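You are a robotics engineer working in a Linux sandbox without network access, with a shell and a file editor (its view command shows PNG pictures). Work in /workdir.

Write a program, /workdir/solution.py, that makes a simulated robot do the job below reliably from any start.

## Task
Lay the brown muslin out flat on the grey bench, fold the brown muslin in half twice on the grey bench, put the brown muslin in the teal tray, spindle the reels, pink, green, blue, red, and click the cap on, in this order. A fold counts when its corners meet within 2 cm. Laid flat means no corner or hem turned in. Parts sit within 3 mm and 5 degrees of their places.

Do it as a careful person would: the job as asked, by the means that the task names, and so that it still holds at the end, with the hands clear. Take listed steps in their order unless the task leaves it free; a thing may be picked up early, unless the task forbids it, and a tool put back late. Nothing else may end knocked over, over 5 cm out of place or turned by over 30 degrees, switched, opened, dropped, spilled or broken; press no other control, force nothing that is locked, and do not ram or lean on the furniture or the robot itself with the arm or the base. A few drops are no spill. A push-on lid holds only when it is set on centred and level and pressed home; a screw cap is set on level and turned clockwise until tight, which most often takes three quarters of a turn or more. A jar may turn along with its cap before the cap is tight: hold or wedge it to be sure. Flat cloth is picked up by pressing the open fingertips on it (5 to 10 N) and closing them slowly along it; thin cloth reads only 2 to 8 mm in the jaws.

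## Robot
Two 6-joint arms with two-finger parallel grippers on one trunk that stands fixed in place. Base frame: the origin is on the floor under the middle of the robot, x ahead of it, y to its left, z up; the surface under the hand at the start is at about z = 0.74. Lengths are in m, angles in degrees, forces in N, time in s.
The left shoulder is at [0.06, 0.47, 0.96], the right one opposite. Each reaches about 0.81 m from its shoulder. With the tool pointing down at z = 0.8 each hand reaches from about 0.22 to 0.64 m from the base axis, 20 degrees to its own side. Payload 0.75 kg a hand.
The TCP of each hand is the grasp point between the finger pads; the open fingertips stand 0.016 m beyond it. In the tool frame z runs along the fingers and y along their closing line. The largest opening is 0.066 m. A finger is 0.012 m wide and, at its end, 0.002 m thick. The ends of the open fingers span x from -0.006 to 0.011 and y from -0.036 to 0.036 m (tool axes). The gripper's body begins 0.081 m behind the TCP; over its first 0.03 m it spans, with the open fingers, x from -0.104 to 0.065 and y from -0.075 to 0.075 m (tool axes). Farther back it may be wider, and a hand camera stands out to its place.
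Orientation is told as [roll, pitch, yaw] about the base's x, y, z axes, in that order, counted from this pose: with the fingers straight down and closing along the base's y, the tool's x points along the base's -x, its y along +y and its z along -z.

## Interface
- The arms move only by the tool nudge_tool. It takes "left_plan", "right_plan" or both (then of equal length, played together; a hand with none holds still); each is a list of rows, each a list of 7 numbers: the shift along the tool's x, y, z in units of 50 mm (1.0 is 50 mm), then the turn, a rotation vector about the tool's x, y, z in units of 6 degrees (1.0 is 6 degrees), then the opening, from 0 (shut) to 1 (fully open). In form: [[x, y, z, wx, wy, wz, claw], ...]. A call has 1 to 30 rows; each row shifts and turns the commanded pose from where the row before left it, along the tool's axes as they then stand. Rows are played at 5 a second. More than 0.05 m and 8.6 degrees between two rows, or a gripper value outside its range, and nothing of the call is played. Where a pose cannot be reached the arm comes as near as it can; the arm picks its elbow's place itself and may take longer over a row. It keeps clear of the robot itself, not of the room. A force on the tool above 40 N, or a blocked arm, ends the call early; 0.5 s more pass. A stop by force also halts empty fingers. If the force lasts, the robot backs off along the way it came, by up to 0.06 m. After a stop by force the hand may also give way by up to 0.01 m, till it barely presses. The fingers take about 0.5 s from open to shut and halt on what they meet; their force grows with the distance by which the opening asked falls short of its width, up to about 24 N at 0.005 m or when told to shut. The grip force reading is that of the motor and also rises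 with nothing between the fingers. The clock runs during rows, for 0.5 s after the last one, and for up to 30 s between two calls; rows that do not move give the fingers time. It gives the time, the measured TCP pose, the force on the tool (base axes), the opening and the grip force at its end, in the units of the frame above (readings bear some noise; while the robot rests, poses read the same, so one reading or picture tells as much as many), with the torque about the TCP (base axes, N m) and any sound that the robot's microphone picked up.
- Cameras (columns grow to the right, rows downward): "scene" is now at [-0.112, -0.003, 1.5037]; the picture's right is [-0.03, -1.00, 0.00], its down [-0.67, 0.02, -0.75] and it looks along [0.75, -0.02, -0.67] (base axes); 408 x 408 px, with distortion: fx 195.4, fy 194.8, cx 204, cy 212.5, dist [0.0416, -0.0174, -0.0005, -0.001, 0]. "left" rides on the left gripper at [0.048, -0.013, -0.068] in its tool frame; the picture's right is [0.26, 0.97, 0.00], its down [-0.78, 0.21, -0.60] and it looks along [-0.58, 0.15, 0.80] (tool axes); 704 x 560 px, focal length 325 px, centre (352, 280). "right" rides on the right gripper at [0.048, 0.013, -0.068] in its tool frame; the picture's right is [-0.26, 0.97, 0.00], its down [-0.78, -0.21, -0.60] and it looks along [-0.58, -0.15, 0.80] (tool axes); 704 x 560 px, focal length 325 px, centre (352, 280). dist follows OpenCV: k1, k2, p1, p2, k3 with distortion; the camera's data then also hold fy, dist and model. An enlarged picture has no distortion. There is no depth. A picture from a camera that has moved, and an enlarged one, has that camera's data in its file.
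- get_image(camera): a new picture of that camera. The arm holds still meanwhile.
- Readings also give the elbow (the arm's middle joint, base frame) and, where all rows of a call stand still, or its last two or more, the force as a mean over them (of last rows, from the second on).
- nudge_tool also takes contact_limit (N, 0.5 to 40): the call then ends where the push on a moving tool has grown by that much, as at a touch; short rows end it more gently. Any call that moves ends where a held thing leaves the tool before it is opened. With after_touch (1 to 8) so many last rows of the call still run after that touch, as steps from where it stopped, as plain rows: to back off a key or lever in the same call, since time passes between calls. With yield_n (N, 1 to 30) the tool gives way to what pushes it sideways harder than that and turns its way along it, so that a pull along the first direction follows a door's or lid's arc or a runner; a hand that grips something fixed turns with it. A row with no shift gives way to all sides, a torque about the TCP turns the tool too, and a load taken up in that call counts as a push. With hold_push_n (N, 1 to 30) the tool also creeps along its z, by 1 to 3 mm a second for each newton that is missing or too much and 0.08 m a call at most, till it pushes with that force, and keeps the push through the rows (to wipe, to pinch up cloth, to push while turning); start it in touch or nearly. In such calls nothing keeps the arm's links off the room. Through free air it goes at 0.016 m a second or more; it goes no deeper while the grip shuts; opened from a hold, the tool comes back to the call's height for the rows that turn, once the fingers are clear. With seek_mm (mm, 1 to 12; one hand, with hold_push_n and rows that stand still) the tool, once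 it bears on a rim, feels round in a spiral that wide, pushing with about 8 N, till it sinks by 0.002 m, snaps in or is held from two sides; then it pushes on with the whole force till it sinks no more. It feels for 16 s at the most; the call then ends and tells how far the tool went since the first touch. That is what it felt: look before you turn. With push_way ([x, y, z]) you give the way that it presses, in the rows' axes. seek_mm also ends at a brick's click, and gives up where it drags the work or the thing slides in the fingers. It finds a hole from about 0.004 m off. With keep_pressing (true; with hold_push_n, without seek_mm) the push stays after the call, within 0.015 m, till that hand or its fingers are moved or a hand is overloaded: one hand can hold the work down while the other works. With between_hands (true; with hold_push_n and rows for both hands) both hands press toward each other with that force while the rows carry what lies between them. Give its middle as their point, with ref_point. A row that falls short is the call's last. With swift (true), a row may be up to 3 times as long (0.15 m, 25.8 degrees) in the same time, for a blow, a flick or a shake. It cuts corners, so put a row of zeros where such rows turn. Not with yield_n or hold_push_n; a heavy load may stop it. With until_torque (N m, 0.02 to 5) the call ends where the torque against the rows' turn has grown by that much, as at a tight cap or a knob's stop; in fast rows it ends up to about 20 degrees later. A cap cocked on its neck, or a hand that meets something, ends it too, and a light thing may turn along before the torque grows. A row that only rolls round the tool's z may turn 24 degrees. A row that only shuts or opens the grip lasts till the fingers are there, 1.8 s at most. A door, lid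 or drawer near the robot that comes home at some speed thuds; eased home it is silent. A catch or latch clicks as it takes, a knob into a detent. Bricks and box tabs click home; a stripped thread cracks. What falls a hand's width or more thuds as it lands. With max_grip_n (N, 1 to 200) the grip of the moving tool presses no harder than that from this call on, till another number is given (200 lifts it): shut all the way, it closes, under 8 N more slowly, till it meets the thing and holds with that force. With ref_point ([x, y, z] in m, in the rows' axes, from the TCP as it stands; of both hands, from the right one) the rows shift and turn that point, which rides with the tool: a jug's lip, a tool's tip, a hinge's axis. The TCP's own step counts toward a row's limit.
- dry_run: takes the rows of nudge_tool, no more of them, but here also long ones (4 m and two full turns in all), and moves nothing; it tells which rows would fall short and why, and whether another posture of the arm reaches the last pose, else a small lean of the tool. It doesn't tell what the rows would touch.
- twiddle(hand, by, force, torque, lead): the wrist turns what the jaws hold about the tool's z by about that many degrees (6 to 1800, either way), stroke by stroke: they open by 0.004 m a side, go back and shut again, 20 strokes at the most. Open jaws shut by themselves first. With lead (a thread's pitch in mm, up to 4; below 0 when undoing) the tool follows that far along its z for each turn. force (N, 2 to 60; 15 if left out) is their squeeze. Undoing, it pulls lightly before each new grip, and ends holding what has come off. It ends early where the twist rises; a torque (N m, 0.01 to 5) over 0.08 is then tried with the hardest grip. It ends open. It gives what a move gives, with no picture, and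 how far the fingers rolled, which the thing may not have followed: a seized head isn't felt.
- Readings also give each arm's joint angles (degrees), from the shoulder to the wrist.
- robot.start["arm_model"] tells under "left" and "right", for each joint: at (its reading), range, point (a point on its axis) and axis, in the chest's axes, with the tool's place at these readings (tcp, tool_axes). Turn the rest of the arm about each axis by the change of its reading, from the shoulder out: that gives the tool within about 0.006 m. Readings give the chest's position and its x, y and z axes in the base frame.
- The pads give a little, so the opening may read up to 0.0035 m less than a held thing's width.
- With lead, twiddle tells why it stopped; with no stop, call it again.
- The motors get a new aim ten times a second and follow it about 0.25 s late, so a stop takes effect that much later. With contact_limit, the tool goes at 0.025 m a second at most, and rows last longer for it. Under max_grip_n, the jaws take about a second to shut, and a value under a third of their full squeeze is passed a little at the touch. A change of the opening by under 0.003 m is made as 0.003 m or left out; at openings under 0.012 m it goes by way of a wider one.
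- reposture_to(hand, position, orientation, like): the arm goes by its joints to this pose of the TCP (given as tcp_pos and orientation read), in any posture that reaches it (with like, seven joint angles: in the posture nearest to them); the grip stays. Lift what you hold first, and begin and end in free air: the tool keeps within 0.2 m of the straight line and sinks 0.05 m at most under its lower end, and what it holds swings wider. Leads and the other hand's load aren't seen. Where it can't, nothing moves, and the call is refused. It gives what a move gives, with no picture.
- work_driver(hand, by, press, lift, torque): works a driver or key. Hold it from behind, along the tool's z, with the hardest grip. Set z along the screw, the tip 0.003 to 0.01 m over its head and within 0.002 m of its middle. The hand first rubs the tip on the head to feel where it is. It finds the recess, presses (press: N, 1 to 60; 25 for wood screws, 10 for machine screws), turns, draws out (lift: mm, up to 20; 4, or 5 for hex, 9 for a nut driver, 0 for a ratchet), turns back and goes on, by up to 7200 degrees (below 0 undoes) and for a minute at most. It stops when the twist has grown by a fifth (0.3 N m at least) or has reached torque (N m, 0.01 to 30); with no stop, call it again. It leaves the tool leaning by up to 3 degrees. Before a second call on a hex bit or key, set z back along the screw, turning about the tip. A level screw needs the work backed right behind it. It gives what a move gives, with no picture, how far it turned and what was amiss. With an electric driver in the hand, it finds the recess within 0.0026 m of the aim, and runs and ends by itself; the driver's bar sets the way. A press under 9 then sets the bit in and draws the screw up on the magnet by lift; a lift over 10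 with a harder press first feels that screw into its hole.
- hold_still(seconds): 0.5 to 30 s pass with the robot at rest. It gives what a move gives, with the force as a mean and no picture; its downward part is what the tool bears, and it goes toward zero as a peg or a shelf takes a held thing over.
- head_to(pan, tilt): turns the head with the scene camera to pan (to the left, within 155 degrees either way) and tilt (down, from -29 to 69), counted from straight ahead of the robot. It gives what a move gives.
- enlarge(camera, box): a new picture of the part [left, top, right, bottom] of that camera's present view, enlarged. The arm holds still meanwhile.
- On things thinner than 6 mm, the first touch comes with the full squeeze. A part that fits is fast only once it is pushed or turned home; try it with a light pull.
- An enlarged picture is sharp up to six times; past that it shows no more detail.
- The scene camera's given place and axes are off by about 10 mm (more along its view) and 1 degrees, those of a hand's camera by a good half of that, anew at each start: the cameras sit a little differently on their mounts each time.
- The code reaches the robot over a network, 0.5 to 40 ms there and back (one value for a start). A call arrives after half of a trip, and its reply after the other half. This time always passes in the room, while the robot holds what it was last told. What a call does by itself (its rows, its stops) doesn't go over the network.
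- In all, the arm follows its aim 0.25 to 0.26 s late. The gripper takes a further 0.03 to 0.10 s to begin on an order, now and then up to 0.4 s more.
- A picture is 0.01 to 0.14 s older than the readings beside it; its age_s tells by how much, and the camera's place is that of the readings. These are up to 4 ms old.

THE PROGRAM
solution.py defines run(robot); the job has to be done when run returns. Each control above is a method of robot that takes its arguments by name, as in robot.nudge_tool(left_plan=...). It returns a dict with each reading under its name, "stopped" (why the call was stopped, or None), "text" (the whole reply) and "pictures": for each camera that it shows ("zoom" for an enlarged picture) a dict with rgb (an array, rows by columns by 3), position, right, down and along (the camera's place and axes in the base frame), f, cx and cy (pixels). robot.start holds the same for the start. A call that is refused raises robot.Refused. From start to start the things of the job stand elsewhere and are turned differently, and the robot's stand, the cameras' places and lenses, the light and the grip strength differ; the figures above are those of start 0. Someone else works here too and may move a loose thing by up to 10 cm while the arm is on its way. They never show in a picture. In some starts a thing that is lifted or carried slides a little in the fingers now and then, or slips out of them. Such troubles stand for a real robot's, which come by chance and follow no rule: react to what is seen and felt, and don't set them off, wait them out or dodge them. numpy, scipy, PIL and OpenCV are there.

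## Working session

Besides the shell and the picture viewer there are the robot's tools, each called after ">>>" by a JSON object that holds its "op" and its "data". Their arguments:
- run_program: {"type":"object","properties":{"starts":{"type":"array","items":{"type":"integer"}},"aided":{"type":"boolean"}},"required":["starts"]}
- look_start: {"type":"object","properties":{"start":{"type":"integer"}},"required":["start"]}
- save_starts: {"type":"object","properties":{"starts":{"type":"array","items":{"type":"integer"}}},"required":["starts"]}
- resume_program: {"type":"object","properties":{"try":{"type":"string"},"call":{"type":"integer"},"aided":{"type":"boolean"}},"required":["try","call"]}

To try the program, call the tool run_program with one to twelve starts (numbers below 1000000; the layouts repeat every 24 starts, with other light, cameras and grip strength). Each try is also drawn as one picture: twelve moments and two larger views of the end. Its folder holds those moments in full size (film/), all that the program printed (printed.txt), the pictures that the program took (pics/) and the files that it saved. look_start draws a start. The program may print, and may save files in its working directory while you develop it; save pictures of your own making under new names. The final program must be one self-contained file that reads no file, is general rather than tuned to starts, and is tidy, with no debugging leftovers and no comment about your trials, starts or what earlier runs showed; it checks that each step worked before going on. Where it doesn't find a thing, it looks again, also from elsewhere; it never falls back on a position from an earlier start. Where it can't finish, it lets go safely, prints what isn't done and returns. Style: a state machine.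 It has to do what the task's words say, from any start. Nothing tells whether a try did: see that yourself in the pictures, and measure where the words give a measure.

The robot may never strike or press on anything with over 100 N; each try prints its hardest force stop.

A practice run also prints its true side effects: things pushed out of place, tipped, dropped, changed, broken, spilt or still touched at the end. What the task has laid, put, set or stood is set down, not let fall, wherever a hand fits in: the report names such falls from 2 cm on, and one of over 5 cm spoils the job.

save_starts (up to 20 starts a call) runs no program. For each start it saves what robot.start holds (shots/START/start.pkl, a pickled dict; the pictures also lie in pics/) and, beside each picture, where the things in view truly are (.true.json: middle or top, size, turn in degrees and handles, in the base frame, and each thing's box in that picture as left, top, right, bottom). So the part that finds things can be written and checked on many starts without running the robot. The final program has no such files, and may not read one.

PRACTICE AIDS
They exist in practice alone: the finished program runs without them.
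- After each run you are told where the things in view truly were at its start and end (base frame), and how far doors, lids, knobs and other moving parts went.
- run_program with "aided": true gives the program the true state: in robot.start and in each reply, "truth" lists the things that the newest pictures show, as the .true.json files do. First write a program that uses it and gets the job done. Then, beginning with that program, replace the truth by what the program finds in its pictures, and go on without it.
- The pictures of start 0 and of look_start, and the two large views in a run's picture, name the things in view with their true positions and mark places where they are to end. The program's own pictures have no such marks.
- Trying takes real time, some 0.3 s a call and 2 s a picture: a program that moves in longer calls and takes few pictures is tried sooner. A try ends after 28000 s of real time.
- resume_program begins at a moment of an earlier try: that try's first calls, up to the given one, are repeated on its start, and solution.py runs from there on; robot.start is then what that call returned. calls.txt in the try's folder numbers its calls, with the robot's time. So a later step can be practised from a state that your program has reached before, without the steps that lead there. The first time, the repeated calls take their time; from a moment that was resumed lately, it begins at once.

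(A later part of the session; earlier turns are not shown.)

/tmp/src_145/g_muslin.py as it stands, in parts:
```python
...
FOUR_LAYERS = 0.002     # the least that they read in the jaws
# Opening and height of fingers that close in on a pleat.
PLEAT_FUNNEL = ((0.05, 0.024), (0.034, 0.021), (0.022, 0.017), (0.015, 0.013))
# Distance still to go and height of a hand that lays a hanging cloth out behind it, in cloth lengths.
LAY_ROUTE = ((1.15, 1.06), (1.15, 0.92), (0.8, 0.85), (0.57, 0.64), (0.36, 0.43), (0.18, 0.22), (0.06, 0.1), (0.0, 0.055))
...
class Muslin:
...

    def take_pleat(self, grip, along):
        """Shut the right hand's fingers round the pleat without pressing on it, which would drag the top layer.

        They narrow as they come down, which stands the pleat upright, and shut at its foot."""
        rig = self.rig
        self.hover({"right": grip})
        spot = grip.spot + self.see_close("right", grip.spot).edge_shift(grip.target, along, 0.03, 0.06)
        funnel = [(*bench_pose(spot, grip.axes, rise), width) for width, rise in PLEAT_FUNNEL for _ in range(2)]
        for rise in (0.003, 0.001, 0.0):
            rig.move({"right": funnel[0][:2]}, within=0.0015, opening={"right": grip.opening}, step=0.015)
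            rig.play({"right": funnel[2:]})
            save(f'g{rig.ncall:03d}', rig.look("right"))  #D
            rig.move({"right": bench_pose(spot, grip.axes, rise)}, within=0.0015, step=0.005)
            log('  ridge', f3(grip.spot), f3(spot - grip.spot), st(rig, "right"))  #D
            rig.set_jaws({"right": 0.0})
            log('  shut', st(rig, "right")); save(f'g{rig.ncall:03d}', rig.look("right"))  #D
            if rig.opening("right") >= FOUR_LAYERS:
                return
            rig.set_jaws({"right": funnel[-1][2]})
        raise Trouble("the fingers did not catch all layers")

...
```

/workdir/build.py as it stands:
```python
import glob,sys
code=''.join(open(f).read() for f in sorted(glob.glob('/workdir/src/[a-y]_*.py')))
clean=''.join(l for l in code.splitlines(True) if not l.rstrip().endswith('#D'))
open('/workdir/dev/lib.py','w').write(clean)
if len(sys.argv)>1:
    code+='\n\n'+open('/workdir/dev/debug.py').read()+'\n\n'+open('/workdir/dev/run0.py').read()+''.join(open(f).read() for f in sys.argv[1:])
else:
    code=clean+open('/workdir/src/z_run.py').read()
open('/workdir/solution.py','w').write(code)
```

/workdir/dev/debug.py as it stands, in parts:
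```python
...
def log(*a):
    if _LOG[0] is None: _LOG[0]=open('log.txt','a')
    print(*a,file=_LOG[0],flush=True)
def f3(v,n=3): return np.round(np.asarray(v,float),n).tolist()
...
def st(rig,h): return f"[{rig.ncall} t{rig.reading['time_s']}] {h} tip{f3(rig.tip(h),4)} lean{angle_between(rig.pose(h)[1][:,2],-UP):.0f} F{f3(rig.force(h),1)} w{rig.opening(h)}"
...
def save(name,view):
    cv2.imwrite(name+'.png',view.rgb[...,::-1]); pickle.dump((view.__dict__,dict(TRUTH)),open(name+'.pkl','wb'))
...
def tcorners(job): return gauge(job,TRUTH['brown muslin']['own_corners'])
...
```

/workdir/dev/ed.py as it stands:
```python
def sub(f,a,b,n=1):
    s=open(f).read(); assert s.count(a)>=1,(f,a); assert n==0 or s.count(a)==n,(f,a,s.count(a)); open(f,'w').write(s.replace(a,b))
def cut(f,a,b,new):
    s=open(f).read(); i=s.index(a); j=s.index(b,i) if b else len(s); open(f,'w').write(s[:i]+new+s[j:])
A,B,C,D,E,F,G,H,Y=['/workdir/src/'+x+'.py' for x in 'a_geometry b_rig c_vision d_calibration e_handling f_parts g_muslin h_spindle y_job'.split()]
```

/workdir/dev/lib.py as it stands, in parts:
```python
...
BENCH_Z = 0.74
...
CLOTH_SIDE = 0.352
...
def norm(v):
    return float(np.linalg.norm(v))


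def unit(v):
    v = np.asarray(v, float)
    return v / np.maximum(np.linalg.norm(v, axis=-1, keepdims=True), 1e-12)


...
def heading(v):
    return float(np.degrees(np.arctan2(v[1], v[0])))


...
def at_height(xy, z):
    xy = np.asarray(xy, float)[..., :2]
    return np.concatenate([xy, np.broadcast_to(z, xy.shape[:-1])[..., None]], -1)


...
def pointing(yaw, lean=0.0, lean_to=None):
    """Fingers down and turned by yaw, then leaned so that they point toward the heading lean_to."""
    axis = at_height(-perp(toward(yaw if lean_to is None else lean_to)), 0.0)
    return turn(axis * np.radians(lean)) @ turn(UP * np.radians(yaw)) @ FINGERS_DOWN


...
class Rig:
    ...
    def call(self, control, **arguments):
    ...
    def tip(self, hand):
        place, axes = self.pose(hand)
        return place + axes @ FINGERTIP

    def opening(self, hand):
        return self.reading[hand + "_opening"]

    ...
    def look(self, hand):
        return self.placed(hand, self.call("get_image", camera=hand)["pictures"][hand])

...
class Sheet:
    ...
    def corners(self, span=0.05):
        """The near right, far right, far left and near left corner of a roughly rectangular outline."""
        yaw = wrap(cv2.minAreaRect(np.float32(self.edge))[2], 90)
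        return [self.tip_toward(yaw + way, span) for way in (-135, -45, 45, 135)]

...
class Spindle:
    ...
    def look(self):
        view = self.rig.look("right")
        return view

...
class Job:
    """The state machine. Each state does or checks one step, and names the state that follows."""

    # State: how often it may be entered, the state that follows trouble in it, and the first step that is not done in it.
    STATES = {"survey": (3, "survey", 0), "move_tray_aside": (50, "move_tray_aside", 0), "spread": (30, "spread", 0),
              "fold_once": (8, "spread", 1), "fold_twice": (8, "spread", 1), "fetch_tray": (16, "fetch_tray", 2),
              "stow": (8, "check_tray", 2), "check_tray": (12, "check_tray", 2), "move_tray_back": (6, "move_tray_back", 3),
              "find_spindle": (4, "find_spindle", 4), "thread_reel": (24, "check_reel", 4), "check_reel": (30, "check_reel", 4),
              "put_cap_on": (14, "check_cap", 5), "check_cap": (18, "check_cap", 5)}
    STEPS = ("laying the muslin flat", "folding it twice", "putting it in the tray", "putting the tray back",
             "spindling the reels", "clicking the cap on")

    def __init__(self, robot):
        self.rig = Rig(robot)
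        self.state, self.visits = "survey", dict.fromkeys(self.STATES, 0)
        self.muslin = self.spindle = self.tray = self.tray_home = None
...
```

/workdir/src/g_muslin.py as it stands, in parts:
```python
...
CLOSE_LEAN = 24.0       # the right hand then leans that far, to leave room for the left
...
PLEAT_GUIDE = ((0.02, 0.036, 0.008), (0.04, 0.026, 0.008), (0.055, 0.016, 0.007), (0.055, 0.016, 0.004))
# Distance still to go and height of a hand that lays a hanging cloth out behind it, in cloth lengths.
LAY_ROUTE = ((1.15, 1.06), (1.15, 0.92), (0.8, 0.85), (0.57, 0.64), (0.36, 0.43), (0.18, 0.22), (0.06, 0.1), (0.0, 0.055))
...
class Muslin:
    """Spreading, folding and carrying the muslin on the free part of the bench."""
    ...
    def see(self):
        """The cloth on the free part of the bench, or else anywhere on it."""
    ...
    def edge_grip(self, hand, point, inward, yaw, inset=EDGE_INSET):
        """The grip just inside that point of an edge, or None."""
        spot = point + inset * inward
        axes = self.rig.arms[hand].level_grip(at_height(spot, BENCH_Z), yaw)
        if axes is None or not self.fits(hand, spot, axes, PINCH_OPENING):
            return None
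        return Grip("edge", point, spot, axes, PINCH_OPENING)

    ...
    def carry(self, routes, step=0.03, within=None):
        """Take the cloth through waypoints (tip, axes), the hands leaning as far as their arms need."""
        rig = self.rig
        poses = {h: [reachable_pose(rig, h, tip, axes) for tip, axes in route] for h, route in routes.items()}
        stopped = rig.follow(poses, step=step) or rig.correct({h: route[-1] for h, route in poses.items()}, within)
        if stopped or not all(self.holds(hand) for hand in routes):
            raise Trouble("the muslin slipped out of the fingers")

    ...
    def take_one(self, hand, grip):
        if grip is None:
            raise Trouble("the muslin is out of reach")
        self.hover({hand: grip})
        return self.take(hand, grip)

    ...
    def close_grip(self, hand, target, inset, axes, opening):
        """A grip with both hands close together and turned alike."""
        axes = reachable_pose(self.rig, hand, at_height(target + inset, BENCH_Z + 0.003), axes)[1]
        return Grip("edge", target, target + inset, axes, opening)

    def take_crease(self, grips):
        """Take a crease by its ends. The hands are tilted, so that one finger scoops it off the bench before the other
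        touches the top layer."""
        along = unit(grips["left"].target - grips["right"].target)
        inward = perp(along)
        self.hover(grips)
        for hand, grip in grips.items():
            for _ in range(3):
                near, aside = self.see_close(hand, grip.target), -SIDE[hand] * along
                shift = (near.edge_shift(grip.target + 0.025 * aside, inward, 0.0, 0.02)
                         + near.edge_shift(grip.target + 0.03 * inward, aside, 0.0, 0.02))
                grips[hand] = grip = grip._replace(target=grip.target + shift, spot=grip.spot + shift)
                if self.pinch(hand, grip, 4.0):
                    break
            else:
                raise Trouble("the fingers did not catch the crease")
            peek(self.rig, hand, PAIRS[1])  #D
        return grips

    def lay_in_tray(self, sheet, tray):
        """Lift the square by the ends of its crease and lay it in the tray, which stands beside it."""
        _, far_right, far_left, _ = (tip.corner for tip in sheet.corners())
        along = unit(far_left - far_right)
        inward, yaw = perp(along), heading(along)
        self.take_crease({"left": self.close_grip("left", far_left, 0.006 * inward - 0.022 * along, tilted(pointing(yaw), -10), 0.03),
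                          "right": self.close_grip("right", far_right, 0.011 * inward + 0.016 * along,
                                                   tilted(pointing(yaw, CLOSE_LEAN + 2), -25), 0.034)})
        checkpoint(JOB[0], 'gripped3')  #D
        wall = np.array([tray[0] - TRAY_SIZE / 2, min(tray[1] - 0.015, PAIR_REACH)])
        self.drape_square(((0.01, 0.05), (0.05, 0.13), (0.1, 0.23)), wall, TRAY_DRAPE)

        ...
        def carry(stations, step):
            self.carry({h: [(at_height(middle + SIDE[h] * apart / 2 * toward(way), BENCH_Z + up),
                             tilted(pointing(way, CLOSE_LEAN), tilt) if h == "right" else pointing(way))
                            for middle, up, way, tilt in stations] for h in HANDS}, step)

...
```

```bash
cd /workdir; cat dev/t50.py; cat dev/queue.txt; for s in runs/145_start*; do echo $s $(grep -E "== checkpoint" $s/log.txt | awk '{printf "%s@%d ", $4, $5}' | sed 's/move_tray_aside/mta/g; s/thread_reel/tr/g; s/check_reel/cr/g'); done | cut -c1-900; grep -H pleat runs/14[5-9]_*/log.txt runs/150*/log.txt | cut -c1-120
```

```text
def STOP(job,t): return job.state!='fold_twice' or t>5
def _pop():
    L=open('/workdir/dev/queue.txt').read().splitlines(); open('/workdir/dev/queue.txt','w').write('\n'.join(L[1:])); return eval('dict('+L[0]+')')
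def pk(rig,tag):
    save(f'g{rig.ncall:03d}', rig.look("right")); rig.call('get_image',camera='scene'); c=tcorners(rig); t=rig.tip('right')
    log('>>',tag,[round(1000*norm((p-t)[:2])) for p in c],f3((c[:,1]-t[1])*1000,0),'w',rig.opening('left'),st(rig,'right'))
def f2(self,sheet):
    V=_pop(); log(V); rig=self.rig; self.square_middle=min(self.right+0.088,0.03)
    near_right, far_right, far_left, near_left = (tip.corner for tip in sheet.corners())
    crease, hems = (far_left + far_right) / 2, (near_left + near_right) / 2
    along = unit(crease - hems)
    left = self.take_one("left", self.edge_grip("left", crease, -along, heading(along), 0.009))
    self.carry({"left": [(at_height(left.spot, BENCH_Z + 0.008), left.axes)]})
    near_right, _, _, near_left = (tip.corner for tip in self.see().corners())
    hems += perp(along) * (perp(along) @ ((near_left + near_right) / 2 - hems))
    right = self.close_grip("right", hems, V.get('inset',0.015) * along, pointing(heading(along), CLOSE_LEAN), V['w0'])
    self.hover({"right": right})
    spot = right.spot + self.see_close("right", right.spot).edge_shift(hems, along, 0.02, 0.05)
    if V.get('hybrid'):
        self.pinch('right',right._replace(spot=spot),4.0); pk(rig,'top')
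    else:
        for rise, step in ((0.018, 0.015), (0.008, 0.005)):
            rig.move({"right": bench_pose(spot, right.axes, rise)}, within=0.002, opening={"right": right.opening}, step=step)
        save(f's{rig.ncall:03d}',rig.scene_view(at_height(rectangle(hems+(0.08,0),(0.3,0.45),0),BENCH_Z)))
    for pull, opening, rise, lrise in V['steps']:
        axes = reachable_pose(rig, "right", at_height(spot + 0.85 * pull * along, BENCH_Z + 0.003), right.axes)[1]
        rig.move({"left": bench_pose(left.spot + pull * along, left.axes, lrise),
                  "right": bench_pose(spot + 0.85 * pull * along, axes, rise)}, step=0.01, opening={"right": opening})
        pk(rig,'step')
    rig.set_jaws({"right": 0.0}); pk(rig,'shut')
    self.drape_square(((0.0, 0.11), (0.0, 0.2)), np.array([self.front, self.square_middle]), SQUARE_DRAPE)
Muslin.fold_twice=f2
runs/145_start0 mta@67 mta@92 spread@92 triangle@156 mta@192 spread@192 triangle@255 mta@292 mta@305 spread@305 triangle@372 mta@409 spread@409 overhang@448 mta@473 spread@473 fold_once@473 gripped@498 fold_twice@516 gripped2@548 fetch_tray@568 fetch_tray@587 mta@587 mta@628 mta@647 mta@661 spread@661 spread@804 triangle@955 mta@996 spread@996 mta@1048 spread@1048 spread@1097 triangle@1165 mta@1200
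runs/145_start1 mta@66 mta@90 spread@90 spread@162 triangle@223 mta@263 spread@263 triangle@326 mta@362 spread@362 mta@416 spread@416 overhang@460 mta@485 spread@485 fold_once@485 gripped@514 fold_twice@530 gripped2@556 fetch_tray@581 fetch_tray@600 stow@600 gripped3@640 check_tray@661 mta@661 mta@693 mta@711 spread@711 triangle@817 mta@855 spread@855 triangle@911 mta@944 spread@944 overhang@977 mta@1001 spread@1001 overhang@1036 mta@1060 spread@1060 fold_once@1060 gripped@1094 fold_twice@1115 gripped2@1160 spread@1177
runs/145_start12 mta@67 mta@91 spread@91 spread@117 triangle@179 mta@214 spread@214 overhang@249 mta@273 spread@273 overhang@310 mta@334 spread@334 overhang@366 mta@390 spread@390 mta@437 spread@437 overhang@469 mta@493 spread@493 overhang@528 mta@553 spread@553 mta@599 spread@599 mta@646 spread@646 triangle@709 mta@748 spread@748 overhang@786 mta@810 spread@810 fold_once@810 gripped@834 fold_twice@856 gripped2@885 fetch_tray@904 fetch_tray@922 stow@922 gripped3@952 check_tray@972 move_tray_back@972 move_tray_back@987 find_spindle@987 tr@990 cr@1020 tr@1022 cr@1057 tr@1059 cr@1086 tr@1088 cr@1121 put_cap_on@1123 put_cap_on@1156
runs/145_start14 mta@67 mta@109 mta@125 spread@125 triangle@186 spread@226 triangle@290 mta@324 spread@324 mta@371 spread@371 overhang@404 mta@428 spread@428 fold_once@428 gripped@455 fold_twice@472 gripped2@503 fetch_tray@523 fetch_tray@541 stow@541 gripped3@565 check_tray@586 move_tray_back@586 move_tray_back@600 find_spindle@600 tr@603 cr@642 tr@644 cr@674 tr@677 cr@709 tr@711 cr@743 put_cap_on@745 check_cap@777 put_cap_on@782 put_cap_on@825 put_cap_on@870 check_cap@924 put_cap_on@931 check_cap@1024 check_cap@1042 check_cap@1059 check_cap@1077 check_cap@1094 check_cap@1111 check_cap@1129 check_cap@1146 check_cap@1164
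runs/145_start17 mta@67 mta@116 mta@134 spread@134 triangle@202 mta@242 spread@242 overhang@276 mta@300 spread@300 fold_once@300 gripped@325 fold_twice@342 spread@407 triangle@476 mta@513 spread@513 triangle@586 mta@619 spread@619 triangle@684 mta@719 spread@719 overhang@773 mta@797 spread@797 mta@815 spread@815 mta@874 spread@874 overhang@914 mta@938 spread@938 fold_once@938 gripped@962 fold_twice@980 gripped2@1013 fetch_tray@1037 fetch_tray@1056 fetch_tray@1068 stow@1068 gripped3@1092 check_tray@1112 move_tray_back@1112 move_tray_back@1128 find_spindle@1128 tr@1131 cr@1160
runs/145_start2 mta@66 mta@108 mta@125 spread@125 triangle@223 mta@257 spread@257 overhang@293 mta@317 spread@317 overhang@355 mta@378 spread@378 overhang@415 mta@439 spread@439 mta@486 spread@486 overhang@519 mta@543 spread@543 fold_once@543 gripped@575 fold_twice@594 spread@665 triangle@763 mta@804 spread@804 triangle@906 mta@944 spread@944 overhang@982 mta@1006 spread@1006 overhang@1045 mta@1069 spread@1069 overhang@1107 mta@1131 spread@1131 mta@1190
runs/145_start21 mta@68 mta@92 spread@92 spread@169 triangle@230 mta@263 spread@263 overhang@301 mta@325 spread@325 overhang@359 mta@383 spread@383 overhang@417 mta@442 spread@442 mta@488 spread@488 spread@554 mta@599 spread@599 triangle@657 mta@691 spread@691 overhang@731 mta@756 spread@756 overhang@790 mta@815 spread@815 overhang@850 mta@874 spread@874 mta@918 spread@918 mta@971 spread@971 overhang@1004 mta@1030 spread@1030 overhang@1068 mta@1093 spread@1093 mta@1137 spread@1137 triangle@1204 mta@1244
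runs/145_start3 mta@67 mta@112 mta@131 spread@131 triangle@193 mta@231 spread@231 triangle@294 mta@329 spread@329 overhang@370 mta@394 spread@394 overhang@431 mta@455 spread@455 overhang@488 mta@512 spread@512 mta@566 spread@566 mta@617 spread@617 overhang@651 mta@675 spread@675 overhang@708 mta@732 spread@732 mta@782 spread@782 triangle@849 mta@889 spread@889 overhang@924 mta@948 spread@948 overhang@985 mta@1010 spread@1010 overhang@1045 mta@1070 spread@1070 mta@1120 spread@1120 mta@1171
runs/145_start4 mta@66 mta@89 spread@89 triangle@149 mta@184 spread@184 overhang@218 mta@243 spread@243 overhang@275 mta@300 spread@300 overhang@332 mta@356 spread@356 mta@412 spread@412 overhang@447 mta@471 spread@471 overhang@506 mta@530 spread@530 mta@584 spread@584 mta@633 spread@633 spread@690 triangle@749 mta@785 spread@785 overhang@821 mta@845 spread@845 overhang@884 mta@909 spread@909 overhang@944 mta@968 spread@968 mta@1011 spread@1011 overhang@1050 mta@1074 spread@1074 overhang@1114 mta@1138 spread@1138 mta@1191
runs/145_start5 mta@65 mta@90 mta@104 spread@104 triangle@166 mta@201 spread@201 triangle@268 mta@314 spread@314 overhang@345 mta@369 spread@369 fold_once@369 gripped@401 fold_twice@418 spread@494 triangle@560 mta@601 spread@601 mta@646 spread@646 mta@688 spread@688 mta@738 spread@738 triangle@797 mta@835 spread@835 mta@880 spread@880 mta@923 spread@923 triangle@974 mta@1011 spread@1011 mta@1059 spread@1059 overhang@1094 mta@1118 spread@1118 overhang@1151 mta@1175
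runs/145_start8 mta@67 mta@90 spread@90 triangle@155 mta@186 spread@186 overhang@227 mta@252 spread@252 overhang@284 mta@308 spread@308 overhang@346 mta@370 spread@370 mta@421 spread@421 overhang@452 mta@476 spread@476 mta@493 spread@493 overhang@527 mta@551 spread@551 mta@598 spread@598 mta@641 spread@641 spread@713 triangle@789 mta@827 spread@827 mta@876 spread@876 mta@922 spread@922 mta@969 spread@969 overhang@999 mta@1023 spread@1023 fold_once@1023 gripped@1047 fold_twice@1070 gripped2@1101 fetch_tray@1122 mta@1122 spread@1122 triangle@1183 mta@1222
runs/145_start9 mta@68 mta@115 mta@134 spread@134 spread@225 triangle@297 mta@333 spread@333 triangle@402 mta@439 spread@439 overhang@474 mta@499 spread@499 fold_once@499 gripped@529 fold_twice@546 gripped2@577 fetch_tray@599 fetch_tray@618 stow@618 gripped3@649 check_tray@680 mta@680 mta@731 mta@748 spread@748 spread@861 triangle@928 mta@961 spread@961 overhang@995 mta@1019 spread@1019 overhang@1058 mta@1082 spread@1082 overhang@1120 mta@1144 spread@1144 mta@1194
runs/145_start0/log.txt:  pleat 0.048
runs/145_start1/log.txt:  pleat 0.051
runs/145_start1/log.txt:  pleat 0.034
runs/145_start1/log.txt:  pleat 0.052
runs/145_start12/log.txt:  pleat 0.054
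runs/145_start14/log.txt:  pleat 0.052
runs/145_start17/log.txt:  pleat 0.045
runs/145_start17/log.txt:  pleat 0.065
runs/145_start17/log.txt:  pleat 0.053
runs/145_start2/log.txt:  pleat 0.01
runs/145_start2/log.txt:  pleat 0.027
runs/145_start5/log.txt:  pleat 0.037
runs/145_start5/log.txt:  pleat 0.053
runs/145_start8/log.txt:  pleat 0.037
runs/145_start8/log.txt:  pleat 0.054
runs/145_start9/log.txt:  pleat 0.052
runs/146_start12/log.txt:  pleat 0.009 [19.0, -3.0]
runs/147_start12/log.txt:  pleat 0.009 [18.0, -4.0]
```

```bash
cd /workdir; grep -n "class Sheet" -A150 src/f_parts.py src/c_vision.py src/e_handling.py | cut -d- -f3- | cut -c1-170 | head -190
```

```text
src/c_vision.py:251:class Sheet:
    """The outline of the muslin on the bench, as one picture shows it."""

    STEP = 0.002

    def __init__(self, view, chart, near, least, floor=0.0):
        self.view, self.chart = view, chart
        hsv = chart.draw(view, hsv_of(view.rgb, view.grey), BENCH_Z + floor + 0.002)
        parts = blobs(closed(opened(colour_mask(hsv, "brown"), 1), 2), least / chart.cell ** 2)
        parts = [part for part in parts if np.median(hsv[..., 1][part[0] > 0]) < 0.64]
        if not parts:
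            raise Trouble("the muslin is not in sight")
        mask = min(parts, key=lambda part: norm(chart.to_bench(part[2]) - near[:2]) / np.sqrt(part[1]))[0]
        self.mask = filled(mask, outline(mask))
        self.share = self.mask.sum() * (chart.cell / CLOTH_SIDE) ** 2
        self.middle = chart.to_bench(np.argwhere(self.mask).mean(0)[::-1])
        self.depth = cv2.distanceTransform(np.pad(self.mask, 1), cv2.DIST_L2, 5) * chart.cell
        edge = chart.to_bench(outline(self.mask)[::-1])
        edge = sum(np.roll(edge, k, 0) for k in (-1, 0, 1)) / 3
        run = np.r_[0, np.cumsum(np.linalg.norm(np.diff(edge, axis=0), axis=1))]
        self.edge = np.stack([np.interp(np.arange(0, run[-1], self.STEP), run, edge[:, k]) for k in (0, 1)], -1)

    def inside(self, points):
        """How far inside the outline the points lie; 0 outside."""
        return sample(self.depth, self.chart.to_cells(points).reshape(len(points), -1, 2) + 1).reshape(points.shape[:-1])

    def arc(self, first, last):
        """The outline between two of its points, anticlockwise."""
        return self.edge[np.arange(first, first + (last - first) % len(self.edge) + 1) % len(self.edge)]

    def beside(self, index, run):
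        """The point of the outline that far anticlockwise from one of its points."""
        return self.edge[(index + round(run / self.STEP)) % len(self.edge)]

    def tip_at(self, index, span=0.05):
        """The shape of the outline round one of its points; blunt is how far it falls short of a sharp corner."""
        count = round(span / self.STEP)
        sides = self.arc(index + count // 5, index + count), self.arc(index - count, index - count // 5)[::-1]
        lines = [fit_line(side) for side in sides]
        corner = meeting_point(*lines)
        crooked = max(np.abs((side - point) @ perp(way)).max() for side, (point, way) in zip(sides, lines))
        inward = unit(perp(lines[0][1] - lines[1][1]))
        return Tip(index, self.edge[index], inward, (heading(lines[1][1]) - heading(lines[0][1])) % 360, crooked,
                   np.linalg.norm(self.edge - corner, axis=1).min() * (self.inside(corner[None])[0] == 0), corner)

    def tip_toward(self, degrees, span=0.05):
        return self.tip_at(int(np.argmax(self.edge @ toward(degrees))), span)

    def tips(self, span=0.04):
        """The places where the outline juts out."""
        count = round(span / self.STEP)
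        ahead, behind = (unit(np.roll(self.edge, k, 0) - self.edge) for k in (-count, count))
        angles = np.degrees(np.arctan2(np.sum(perp(ahead) * behind, 1), np.sum(ahead * behind, 1))) % 360
        sharpest = np.min([np.roll(angles, k) for k in range(-count // 2, count // 2 + 1)], 0)
        return [self.tip_at(i, 1.25 * span) for i in np.nonzero((angles < 145) & (angles <= sharpest))[0]]

    def corners(self, span=0.05):
        """The near right, far right, far left and near left corner of a roughly rectangular outline."""
        yaw = wrap(cv2.minAreaRect(np.float32(self.edge))[2], 90)
        return [self.tip_toward(yaw + way, span) for way in (-135, -45, 45, 135)]

    def edge_shift(self, point, inward, least, most):
        """How far an edge lies from that point, judged by its parts from least to most to both sides of it."""
        aside, depth = np.abs((self.edge - point) @ perp(inward)), (self.edge - point) @ inward
        near = (aside >= least) & (aside < most) & (np.abs(depth) < 0.025)
        if near.sum() * self.STEP < most - least:
            raise Trouble("the muslin's edge is not where it was seen")
        return np.percentile(depth[near], 70) * inward

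    def pinch_spot(self, target, yaw, opening, margin=0.005):
        """The spot nearest to the target where both open fingertips stand on the cloth, or None."""
        spots = target + np.stack(np.meshgrid(*[np.arange(-0.08, 0.08, 0.002)] * 2), -1).reshape(-1, 2)
        pads = [a * FINGERTIP_HALF_WIDTH * toward(yaw) + b * (opening / 2 + 0.001) * perp(toward(yaw))
                for a in (1, -1) for b in (1, 0, -1)]
        spots = spots[np.min([self.inside(spots + pad) for pad in pads], 0) >= margin]
        return spots[np.argmin(np.linalg.norm(spots - target, axis=1))] if len(spots) else None

    def straddle_spot(self, tip, yaw, opening, bite):
        """The spot where the open fingertips stand on the bench with a tip between them, or None.

        bite is how far a square corner would stick out beyond the fingers."""
        inward = toward(yaw) * np.sign(toward(yaw) @ tip.inward)
        along, across = np.arange(-0.012, 0.05, 0.001), np.arange(-0.042, 0.042, 0.001)
        cloth = self.inside(tip.point + along[:, None, None] * inward + across[:, None] * perp(inward)) > self.chart.cell / 2
        row = int(np.searchsorted(np.cumsum(cloth.sum(1)) * 1e-6, bite ** 2))
        if not 12 < row < 46:
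            return None
        taken, band = across[cloth[row]], across[cloth[row - 6:row + 7].any(0)]
        spare = (opening - np.ptp(band)) / 2 - 0.003
        if spare < 0:
            return None
        middle = (band[0] + band[-1]) / 2
        return tip.point + along[row] * inward + np.clip(taken.mean(), middle - spare / 2, middle + spare / 2) * perp(inward)


def corner_doubt(tip):
    """Near 0 for a tip that looks like a square corner lying flat."""
    return min(abs(tip.angle - 90) / 25, 2.0) + min(tip.crooked / 0.004, 1.5) + min(tip.blunt / 0.008, 1.5)
```

```bash
cd /workdir; grep -hE "pick cap|over |felt|cap bottom|in hand| cap \[|pressed \[|TROUBLE" runs/145_start14/log.txt | sed -n '/pick cap/,$p' | cut -c1-420 | head -40; echo; grep -hE "pick cap|over |felt|cap bottom|in hand| cap \[|pressed \[|TROUBLE" runs/145_start12/log.txt | sed -n '/pick cap/,$p' | cut -c1-420; grep -rh "heard" runs/1[0-4]*/log.txt | grep -o "heard[^]]*" | sort | uniq -c; grep -l "cap bottom" runs/*/log.txt | tr '\n' ' '
```

```text
  pick cap yaw 77 lean 38 False
   hover [-1.4, -3.6, 0.4] 0.6
TROUBLE put_cap_on a hand did not get to its goal (stopped in row 23 (right hand): the held thing left the tool; the commanded pose is now the measured one)
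   cap [3.6, 0.8, -2.6] 0.16
  pick cap yaw 73 lean 38 False
   hover [-0.8, -4.6, -0.7] 0.99
  pick cap yaw 136 lean 38 False
   hover [-2.0, -1.0, -1.8] 1.0
  pick cap yaw 47 lean 3 True
   hover [-0.7, -1.1, 0.3] 0.96
   in hand [6.6, -0.1, 9.3] [-0.022, 0.004, -1.0] 0.94 1 was [6.7, -0.0, 11.6]
   over [-0.9, -0.1, 5.6] 9.0
   felt [2.0, 0.8, -7.1] [600 t908.9] right tip[0.5749, -0.2395, 0.8512] lean1 F[3.6, 1.5, 6.0] w0.0194 ['the right tool went since the first touch: [0.0031, 0.0009, -0.0122]', 'stopped in row 4 (right hand): it sank and bears again, or is held from two sides; the commanded pose is now the measured one']
   in hand [7.5, -0.1, 2.4] [-0.545, -0.021, -0.838] 1.0 1 was [6.6, -0.1, 9.3]
   cap bottom [-3.0, -1.3, 1.1]
   in hand [7.5, -0.1, 2.3] [-0.548, -0.029, -0.836] 1.0 1 was [7.5, -0.1, 2.4]
TROUBLE put_cap_on the cap part has swung round in the jaws
   cap [2.4, 1.4, -2.2] 0.15
  pick cap yaw 46 lean 2 True
   hover [-0.8, -1.2, -2.4] 0.96
   in hand [5.1, -0.1, 6.9] [0.018, 0.001, -1.0] 1.0 1 was [5.3, 0.0, 9.7]
   over [-1.4, -1.3, 4.8] 9.0
   felt [1.4, 1.0, -4.8] [647 t968.7] right tip[0.5715, -0.2409, 0.8521] lean1 F[0.8, 0.7, 5.0] w0.0195 ['the right tool went since the first touch: [0.0014, 0.0012, -0.0084]', 'heard: snap', 'stopped in row 4 (right hand): it sank and bears again, or is held from two sides; the commanded pose is now the measured one']
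   in hand [5.8, -0.1, 5.0] [-0.031, 0.001, -1.0] 0.96 1 was [5.1, -0.1, 6.9]
   cap bottom [0.4, 0.5, -2.9]
   in hand [5.8, -0.1, 5.0] [-0.029, 0.0, -1.0] 0.96 1 was [5.8, -0.1, 5.0]
   over [-1.3, -0.5, 2.4] 9.0
   felt [1.9, 0.6, -3.7] [652 t988.9] right tip[0.573, -0.2408, 0.8516] lean5 F[6.2, 3.9, 11.1] w0.0195 ['the right tool went since the first touch: [0.0, -0.0002, -0.0003]']
   in hand [5.9, -0.1, 5.2] [-0.083, 0.003, -0.997] 0.96 1 was [5.8, -0.1, 5.0]
   cap bottom [1.3, 0.3, -3.9]
   in hand [6.1, -0.1, 5.1] [-0.018, 0.002, -1.0] 1.0 1 was [5.9, -0.1, 5.2]
   over [-1.1, -1.5, 5.5] 9.0
   felt [7.8, 1.6, -2.6] [664 t1014.8] right tip[0.5791, -0.2398, 0.8528] lean3 F[0.3, -0.6, 9.7] w0.0195 ['the right tool went since the first touch: [0.0041, 0.0023, 0.0013]']
   in hand [5.8, -0.1, 5.1] [-0.093, 0.003, -0.996] 0.94 1 was [6.1, -0.1, 5.1]
   cap bottom [7.4, 1.4, -2.6]
TROUBLE put_cap_on the cap does not go on the rod
   cap [1.2, 0.2, -3.5] 0.0
TROUBLE check_cap the end of the spindle is not in sight
   cap [-1.2, -1.1, -0.6] 0.0
TROUBLE check_cap the end of the spindle is not in sight

  pick cap yaw 21 lean 27 False
   hover [0.3, -0.2, -0.5] 0.99
      5 heard: snap', 'stopped in row 4 (right hand): it sank and bears again, or is held from two sides; the commanded pose is now the measured one'
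runs/114_start24/log.txt runs/114_start27/log.txt runs/114_start31/log.txt runs/114_start36/log.txt runs/115_start25/log.txt runs/115_start26/log.txt runs/115_start28/log.txt runs/115_start31/log.txt runs/115_start44/log.txt runs/145_start14/log.txt 
```

```bash
cd /workdir; for f in $(grep -l "cap bottom" runs/11[45]*/log.txt); do echo "## $f"; sed -n '/pick cap/,$p' $f | grep -E "pick cap|over |felt|cap bottom|in hand| cap \[|pressed \[|TROUBLE" | sed "s/stopped in row . (right hand): //; s/; the commanded pose is now the measured one//; s/the right tool went since the first touch//; s/right tip\[[^]]*\]//" | cut -c1-200 | head -24; done; sed -n 1,60p src/f_parts.py | grep -nE "CAP|ROD|cap" ; grep -nE "CAP_|ROD_R|SPINDLE_" src/a_geometry.py src/c_vision.py src/d_calibration.py | head
```

```text
## runs/114_start24/log.txt
  pick cap yaw 62 lean 37 False
   hover [0.0, 0.1, 0.1] 0.96
  pick cap yaw 46 lean 2 True
   hover [0.4, -0.1, -0.0] 0.98
   in hand [9.4, 1.4, -0.7] [0.193, -0.002, -0.981] 0.46 was [0.9, 0.0, 9.4]
   over [-2.6, -0.6, -7.0]
   felt 1.9 [260 t350.0]  lean11 F[-2.8, -2.7, 7.3] w0.0195 time_s: 350.0 | left_tcp_pos: [0.3044, 0.5031, 1.0396] | left_orientation: [-1.2, -0.2, 0.0] | left_contact_force: [-0.2, 0.5, 0.5] | left_m
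   in hand [13.1, 1.7, -10.1] [0.348, 0.0, -0.938] 0.6 was [9.4, 1.4, -0.7]
   cap bottom 11.8
TROUBLE check_cap a hand did not get to its goal (the force on the tool passed its limit at 40 N (the readings are from after the stop))
## runs/114_start27/log.txt
  pick cap yaw 21 lean 18 False
   hover [-0.6, 0.2, 0.1] 0.96
  pick cap yaw 53 lean 0 True
   hover [0.2, -0.2, 0.1] 0.94
   in hand [4.4, 0.2, 7.6] [0.153, 0.013, -0.988] 0.81 was [2.3, 0.0, 9.7]
   over [-1.0, -1.1, -0.9]
   felt -8.7 [350 t442.1]  lean9 F[3.2, 1.6, 5.4] w0.0204 time_s: 442.1 | left_tcp_pos: [0.3093, 0.5009, 1.0381] | left_orientation: [-0.4, 0.6, -0.1] | left_contact_force: [-0.3, -0.8, -0.2] | left_m
   in hand [5.2, -0.1, 5.2] [0.207, 0.018, -0.978] 0.83 was [4.4, 0.2, 7.6]
   cap bottom -6.2
## runs/114_start31/log.txt
  pick cap yaw 54 lean 1 True
   hover [-0.2, -0.1, -0.3] 0.96
TROUBLE put_cap_on the fingers did not get round the cap part
  pick cap yaw 54 lean 1 True
   hover [-0.3, 0.1, -0.2] 0.98
   in hand [3.1, -0.1, 12.0] [0.012, -0.002, -1.0] 0.94 was [3.7, 0.0, 12.7]
   over [0.5, -0.1, -0.1]
   felt -12.4 [257 t334.0]  lean1 F[1.9, 0.6, 4.9] w0.0193 time_s: 334.0 | left_tcp_pos: [0.3056, 0.5033, 1.0388] | left_orientation: [-0.5, -0.2, -0.4] | left_contact_force: [0.0, -0.1, -0.5] | left_
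   in hand [9.6, 0.4, -4.3] [-0.099, -0.009, -0.995] 0.62 was [3.1, -0.1, 12.0]
   cap bottom 3.7
## runs/114_start36/log.txt
  pick cap yaw 21 lean 27 False
   hover [-0.1, -0.2, -0.1] 0.97
TROUBLE put_cap_on a hand did not get to its goal (stopped in row 19 (right hand): the held thing left the tool)
  pick cap yaw -32 lean 30 False
   hover [0.2, -0.2, -0.0] 1.0
  pick cap yaw 54 lean 0 True
   hover [-0.0, 0.6, -0.5] 1.0
   in hand [4.7, 0.2, 7.8] [0.091, 0.016, -0.996] 0.85 was [3.7, 0.0, 9.8]
   over [-0.9, 1.1, 1.0]
   felt -7.7 [277 t349.7]  lean5 F[-3.3, -3.1, 2.1] w0.0207 time_s: 349.7 | left_tcp_pos: [0.3045, 0.5018, 1.0343] | left_orientation: [-0.7, 0.7, 0.0] | left_contact_force: [-0.3, -0.8, 0.7] | left_m
   in hand [5.3, -0.1, 6.6] [0.015, 0.015, -1.0] 1.0 was [4.7, 0.2, 7.8]
   cap bottom -6.4
## runs/115_start25/log.txt
  pick cap yaw 92 lean 20 False
   hover [0.9, 1.0, -0.2] 0.98
  pick cap yaw 45 lean 2 True
   hover [0.1, 0.3, 0.4] 1.0
   in hand [5.2, -0.0, 8.0] [-0.03, 0.014, -0.999] 0.94 1 was [5.9, -0.0, 9.0]
   over [-0.5, -0.2, 3.4] 9.0
   felt [1.3, -0.0, -9.1] [206 t294.2]  lean1 F[2.2, 0.5, 6.8] w0.0198 [': [0.002, 0.0006, -0.0044]', 'heard: snap', 'it sank and bears again, or is held from two sides']
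   in hand [7.3, 0.1, 4.1] [-0.034, -0.003, -0.999] 0.98 1 was [5.2, -0.0, 8.0]
   cap bottom [-0.9, -0.7, -5.2]
   cap [0.8, 1.0, -1.3] 1.4 0.56
TROUBLE check_cap the end of the spindle is not in sight
   cap [-1.5, -8.3, -3.7] 11.3 0.5
TROUBLE check_cap the end of the spindle is not in sight
   cap [-0.4, -8.5, -5.5] 14.9 0.46
TROUBLE check_cap the end of the spindle is not in sight
   cap [1.8, -8.7, -1.3] 19.8 0.65
TROUBLE check_cap the end of the spindle is not in sight
   cap [-5.9, 7.4, -1.3] 5.0 0.73
TROUBLE check_cap the end of the spindle is not in sight
   cap [-5.0, -9.5, 1.8] 19.8 0.67
TROUBLE check_cap the end of the spindle is not in sight
   cap [-1.0, -10.4, -0.0] 8.9 0.65
TROUBLE check_cap the end of the spindle is not in sight
   cap [-7.4, 6.1, 1.2] 6.6 0.67
## runs/115_start26/log.txt
  pick cap yaw 27 lean 39 False
   hover [0.9, 1.0, -0.9] 0.98
  pick cap yaw 55 lean 1 True
   hover [0.0, 0.1, -0.7] 0.98
   in hand [5.0, -0.1, 9.5] [-0.017, 0.008, -1.0] 0.94 1 was [3.9, 0.0, 10.4]
   over [1.3, 0.7, 8.5] 9.0
   felt [11.7, 5.6, -11.7] [215 t284.4]  lean5 F[0.8, -1.2, 4.7] w0.0195 [': [0.0051, 0.0027, -0.012]', 'it sank and bears again, or is held from two sides']
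   in hand [5.2, -0.4, 1.1] [-0.621, -0.03, -0.783] 0.96 7 was [5.0, -0.1, 9.5]
   cap bottom [6.5, 2.4, -2.0]
   in hand [5.1, -0.4, 1.2] [-0.625, -0.043, -0.779] 1.0 1 was [5.2, -0.4, 1.1]
TROUBLE put_cap_on the cap part has swung round in the jaws
   cap [2.1, -0.2, 5.5] 5.1 0.17
  pick cap yaw 54 lean 1 True
   hover [0.2, 0.0, -0.5] 1.0
   in hand [2.1, -0.2, 7.0] [0.015, 0.026, -1.0] 1.0 1 was [1.5, 0.0, 8.1]
   over [-0.2, -0.4, 2.7] 9.0
   felt [2.9, 1.4, -6.1] [258 t335.2]  lean2 F[-4.1, -2.6, -4.7] w0.0202 [': [0.0023, 0.001, -0.0005]', 'heard: snap', 'it sank and bears again, or is held from two sides']
   in hand [2.5, -0.3, 6.5] [-0.06, 0.021, -0.998] 1.0 1 was [2.1, -0.2, 7.0]
   cap bottom [2.1, 0.8, -5.5]
   cap [1.0, -0.4, -0.3] 6.0 0.94
## runs/115_start28/log.txt
  pick cap yaw 46 lean 21 False
   hover [-0.6, -0.9, 0.1] 1.0
  pick cap yaw 45 lean 1 True
   hover [-0.1, -0.1, 0.2] 0.98
   in hand [3.4, -0.2, 7.3] [-0.035, -0.004, -0.999] 0.94 1 was [3.0, 0.0, 8.1]
   over [0.8, 1.5, 5.2] 9.0
   felt [8.9, 6.2, -5.8] [268 t386.4]  lean5 F[-0.4, 0.4, 1.8] w0.0193 [': [0.0044, 0.0031, -0.0098]', 'it sank and bears again, or is held from two sides']
   in hand [2.6, -0.2, 1.9] [-0.695, 0.016, -0.719] 0.98 2 was [3.4, -0.2, 7.3]
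   cap bottom [4.0, 3.8, 1.5]
   in hand [2.5, -0.2, 2.0] [-0.694, 0.021, -0.72] 1.0 1 was [2.6, -0.2, 1.9]
TROUBLE put_cap_on the cap part has swung round in the jaws
   cap [3.1, -1.1, 4.1] 5.0 0.19
  pick cap yaw 46 lean 1 True
   hover [-0.5, -0.1, 0.0] 1.0
   in hand [4.4, -0.2, 8.1] [-0.033, 0.005, -0.999] 0.94 1 was [4.2, 0.0, 9.3]
   over [3.0, 0.7, 8.4] 9.0
   felt [16.2, 10.5, -6.9] [311 t443.1]  lean7 F[3.7, 1.6, 1.0] w0.0192 [': [0.0089, 0.0065, -0.0095]', 'it sank and bears again, or is held from two sides']
   in hand [5.5, -0.5, 0.1] [-0.804, -0.02, -0.594] 0.98 2 was [4.4, -0.2, 8.1]
   cap bottom [8.0, 6.8, 3.5]
   in hand [5.4, -0.6, 0.2] [-0.803, -0.023, -0.596] 1.0 1 was [5.5, -0.5, 0.1]
TROUBLE put_cap_on the cap part has swung round in the jaws
   cap [1.6, 2.4, 3.4] 16.1 0.15
  pick cap yaw 46 lean 1 True
   hover [-0.8, 1.6, 0.1] 0.19
## runs/115_start31/log.txt
  pick cap yaw 54 lean 1 True
   hover [0.2, 0.0, -0.3] 1.0
   in hand [4.4, -0.1, 6.7] [0.002, -0.001, -1.0] 0.96 1 was [4.1, 0.0, 7.1]
   over [-2.6, 0.3, 2.6] 9.0
   felt [3.0, 1.2, -9.6] [195 t241.7]  lean1 F[2.2, 1.5, 6.4] w0.0198 [': [0.001, -0.0003, -0.009]', 'it sank and bears again, or is held from two sides']
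   in hand [5.6, -0.1, 5.4] [-0.118, -0.0, -0.993] 0.94 1 was [4.4, -0.1, 6.7]
   cap bottom [0.9, 0.3, -8.2]
   cap [0.8, -0.1, -1.2] 3.0 0.92
## runs/115_start44/log.txt
  pick cap yaw 49 lean 42 False
   hover [-0.9, -1.2, -0.2] 0.99
  pick cap yaw 140 lean 38 False
   hover [-0.4, 0.1, -1.0] 1.0
  pick cap yaw 54 lean 7 True
   hover [-0.1, -0.8, 0.9] 0.94
   in hand [4.1, -0.0, 8.2] [-0.1, 0.017, -0.995] 1.0 1 was [3.7, 0.0, 8.2]
   over [0.2, -0.3, 6.9] 9.0
   felt [9.7, 4.7, -11.3] [224 t297.1]  lean7 F[-3.0, -2.1, 2.2] w0.0194 [': [0.0049, 0.0027, -0.0104]', 'it sank and bears again, or is held from two sides']
   in hand [3.7, -0.3, 1.1] [-0.799, -0.016, -0.602] 1.0 8 was [4.1, -0.0, 8.2]
   cap bottom [3.9, 1.2, -1.6]
   in hand [3.6, -0.3, 1.2] [-0.8, -0.019, -0.6] 1.0 1 was [3.7, -0.3, 1.1]
TROUBLE put_cap_on the cap part has swung round in the jaws
   cap [0.1, 1.3, 6.0] 10.0 0.08
  pick cap yaw 54 lean 1 True
   hover [0.0, 0.2, -1.6] 0.94
   in hand [4.3, -0.1, 7.1] [0.007, -0.003, -1.0] 1.0 1 was [3.8, -0.0, 8.2]
   over [0.2, -0.7, 5.7] 9.0
   felt [1.9, 0.9, -10.1] [266 t349.8]  lean1 F[-2.6, -3.2, 2.6] w0.0198 [': [-0.0003, 0.0006, -0.0099]', 'heard: snap', 'it sank and bears again, or is held from two sides']
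   in hand [5.1, -0.0, 5.5] [-0.088, 0.003, -0.996] 0.96 1 was [4.3, -0.1, 7.1]
   cap bottom [0.5, 0.1, -8.5]
   cap [0.3, -0.6, 0.3] 3.5 0.94
16:PARTS["cap"] = Part("wood", CAP_RADIUS, CAP_HEIGHT, ((-0.0085, CAP_RADIUS), (0.0045, CAP_RADIUS), (0.0074, 0.0098), (0.0085, 0.007)),
17:                    ((-0.0085, CAP_RADIUS), (-0.0085, CAP_BORE)))
18:ROD_END = Part("wood", ROD_RADIUS, 0.002, ((-0.0012, ROD_RADIUS), (0.0, 0.003)), ((1e-6, 0.003),))
src/a_geometry.py:44:CAP_RADIUS, CAP_HEIGHT, CAP_BORE = 0.011, 0.017, 0.004
src/a_geometry.py:45:SPINDLE_HEIGHT, ROD_RADIUS = 0.112, 0.004
src/a_geometry.py:46:SPINDLE_FOOT_HEIGHT, SPINDLE_FOOT_RADIUS = 0.014, 0.042
src/c_vision.py:230:    foot = disc(round(SPINDLE_FOOT_RADIUS / chart.cell)).astype(np.float32)
```

```bash
cd /workdir; cp -r src /tmp/src_150; python - <<'EOF'
exec(open('/workdir/dev/ed.py').read())
old=open('/tmp/src_145/g_muslin.py').read()
tp=old[old.index('    def take_pleat'):old.index('    def lay_in_tray')]
sub(G,'    def take_crease(self, grips):',tp+'    def take_crease(self, grips):')
sub(G,'# Distance still to go and height','# Opening and height of fingers that close in on a pleat.\nPLEAT_FUNNEL = ((0.05, 0.024), (0.034, 0.021), (0.022, 0.017), (0.015, 0.013))\n# Distance still to go and height')
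EOF
cat > dev/t51.py <<'EOF'
def STOP(job,t): return job.state!='fold_twice' or t>5
def _pop():
    L=open('/workdir/dev/queue.txt').read().splitlines(); open('/workdir/dev/queue.txt','w').write('\n'.join(L[1:])); return eval('dict('+L[0]+')')
def pk(rig,tag):
    save(f'g{rig.ncall:03d}', rig.look("right")); rig.call('get_image',camera='scene'); c=tcorners(rig); t=rig.tip('right')
    log('>>',tag,[round(1000*norm((p-t)[:2])) for p in c],f3((c[:,1]-t[1])*1000,0),'w',rig.opening('left'),st(rig,'right'))
def f2(self,sheet):
    V=_pop(); log(V); rig=self.rig; self.square_middle=min(self.right+0.088,0.03)
    near_right, far_right, far_left, near_left = (tip.corner for tip in sheet.corners())
    crease, hems = (far_left + far_right) / 2, (near_left + near_right) / 2
    along = unit(crease - hems)
    left = self.take_one("left", self.edge_grip("left", crease, -along, heading(along), V.get('inset',0.009))._replace(opening=V['w']))
    log('>> left',rig.opening('left'))
    start=rig.tip('left')[:2]
    for pull,lift in V['steps']:
        self.carry({"left": [(at_height(start + pull * along, BENCH_Z + lift), left.axes)]}, 0.02)
        near_right, _, _, near_left = (tip.corner for tip in self.see().corners())
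        c=tcorners(rig); log('>> pleat',pull,lift, f3(CLOTH_SIDE - norm(near_left - near_right)), f3(((near_left + near_right) / 2 - hems) * 1000, 0),sorted(round(1000*norm(a-b)) for a,b in itertools.combinations(c,2)))
    hems = (near_left + near_right) / 2
    if V.get('grip'):
        self.take_pleat(self.close_grip("right", hems, 0.015 * along, pointing(heading(along), CLOSE_LEAN), PLEAT_FUNNEL[0][0]), along); pk(rig,'shut')
Muslin.fold_twice=f2
EOF
cat > dev/queue.txt <<'EOF'
w=0.042,steps=[(0,0.008),(0.05,0.008)]
w=0.064,steps=[(0,0.008),(0.03,0.008),(0.05,0.008)],grip=1
EOF
python build.py dev/t51.py; cat runs/146_start12/ck.txt | cut -c1-40
```

```text
333 gripped 526.0 0.4083 0.2569 0.7716 0
341 fold_twice 542.8 0.3108 0.5026 1.036
383 spread 585.0 0.3096 0.5072 1.0367 0.
```

>>> {"op": "resume_program", "data": {"try": "146_start12", "call": 341, "aided": true}}

```text
start 12: the program ran to its end; ended at 559 s after 17 calls; force stops 0; side effects: ck tray was pushed out of place; ck muslin is still touched; picture: runs/151_start12/film.png
truly, at the start (base frame, m): brown muslin middle [0.494, 0.033, 0.765], its own corners [[0.455, 0.028, 0.743], [0.511, -0.055, 0.751], [0.499, 0.109, 0.772], [0.479, 0.162, 0.741]], 17% lying open; grey bench top [0.63, 0.085, 0.74], turned -90.0 degrees; tray top [0.469, 0.299, 0.745], turned -88.0 degrees; pink lace reel middle [0.295, -0.105, 0.756], turned 167.0 degrees; green lace reel middle [0.37, -0.334, 0.756], turned 179.0 degrees; blue lace reel middle [0.344, -0.193, 0.76], turned -66.0 degrees; red lace reel middle [0.32, -0.268, 0.76], turned -90.0 degrees; wooden end cap middle [0.37, -0.09, 0.749], turned -159.0 degrees; small project board middle [0.42, -0.22, 0.744], turned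 -90.0 degrees; reel spindle middle [0.51, -0.195, 0.805], turned -90.0 degrees; teal tray middle [0.469, 0.299, 0.755], turned -88.0 degrees
truly, at the end (base frame, m): brown muslin middle [0.408, 0.102, 0.744], its own corners [[0.32, -0.043, 0.748], [0.333, -0.046, 0.741], [0.31, 0.239, 0.747], [0.309, 0.245, 0.741]], 44% lying open; grey bench top [0.63, 0.085, 0.74], turned -90.0 degrees; pink lace reel middle [0.295, -0.105, 0.756], turned 167.0 degrees; green lace reel middle [0.37, -0.334, 0.756], turned 179.0 degrees; blue lace reel middle [0.344, -0.193, 0.76], turned -66.0 degrees; red lace reel middle [0.32, -0.268, 0.76], turned -90.0 degrees; wooden end cap middle [0.37, -0.09, 0.749], turned -159.0 degrees; reel spindle middle [0.51, -0.195, 0.805], turned -90.0 degrees; small project board middle [0.42, -0.22, 0.744], turned -90.0 degrees
```

>>> {"op": "resume_program", "data": {"try": "146_start12", "call": 341, "aided": true}}

```text
start 12: the program ran to its end; ended at 619 s after 65 calls; force stops 0; side effects: ck tray was pushed out of place; picture: runs/152_start12/film.png
truly, at the start (base frame, m): brown muslin middle [0.494, 0.033, 0.765], its own corners [[0.455, 0.028, 0.743], [0.511, -0.055, 0.751], [0.499, 0.109, 0.772], [0.479, 0.162, 0.741]], 17% lying open; grey bench top [0.63, 0.085, 0.74], turned -90.0 degrees; tray top [0.469, 0.299, 0.745], turned -88.0 degrees; pink lace reel middle [0.295, -0.105, 0.756], turned 167.0 degrees; green lace reel middle [0.37, -0.334, 0.756], turned 179.0 degrees; blue lace reel middle [0.344, -0.193, 0.76], turned -66.0 degrees; red lace reel middle [0.32, -0.268, 0.76], turned -90.0 degrees; wooden end cap middle [0.37, -0.09, 0.749], turned -159.0 degrees; small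 project board middle [0.42, -0.22, 0.744], turned -90.0 degrees; reel spindle middle [0.51, -0.195, 0.805], turned -90.0 degrees; teal tray middle [0.469, 0.299, 0.755], turned -88.0 degrees
truly, at the end (base frame, m): brown muslin middle [0.424, 0.075, 0.744], its own corners [[0.411, -0.099, 0.748], [0.422, -0.095, 0.741], [0.29, 0.183, 0.748], [0.289, 0.188, 0.741]], 44% lying open; grey bench top [0.63, 0.085, 0.74], turned -90.0 degrees; tray top [0.367, 0.623, 0.745], turned -90.0 degrees; pink lace reel middle [0.295, -0.105, 0.756], turned 167.0 degrees; green lace reel middle [0.37, -0.334, 0.756], turned 179.0 degrees; blue lace reel middle [0.344, -0.193, 0.76], turned -66.0 degrees; red lace reel middle [0.32, -0.268, 0.76], turned -90.0 degrees; wooden end cap middle [0.37, -0.09, 0.749], turned -159.0 degrees; teal tray middle [0.367, 0.623, 0.755], turned -90.0 degrees; small project board middle [0.42, -0.22, 0.744], turned -90.0 degrees; reel spindle middle [0.51, -0.195, 0.805], turned -90.0 degrees; yellow t-shirt middle [0.593, 0.6, 0.772], its own corners (two of the hem, then the upper outer ends) [[0.514, 0.595, 0.741], [0.586, 0.603, 0.741], [0.642, 0.501, 0.741], [0.538, 0.676, 0.741]], the middle of its top edge [0.677, 0.577, 0.745], 20% lying open
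```

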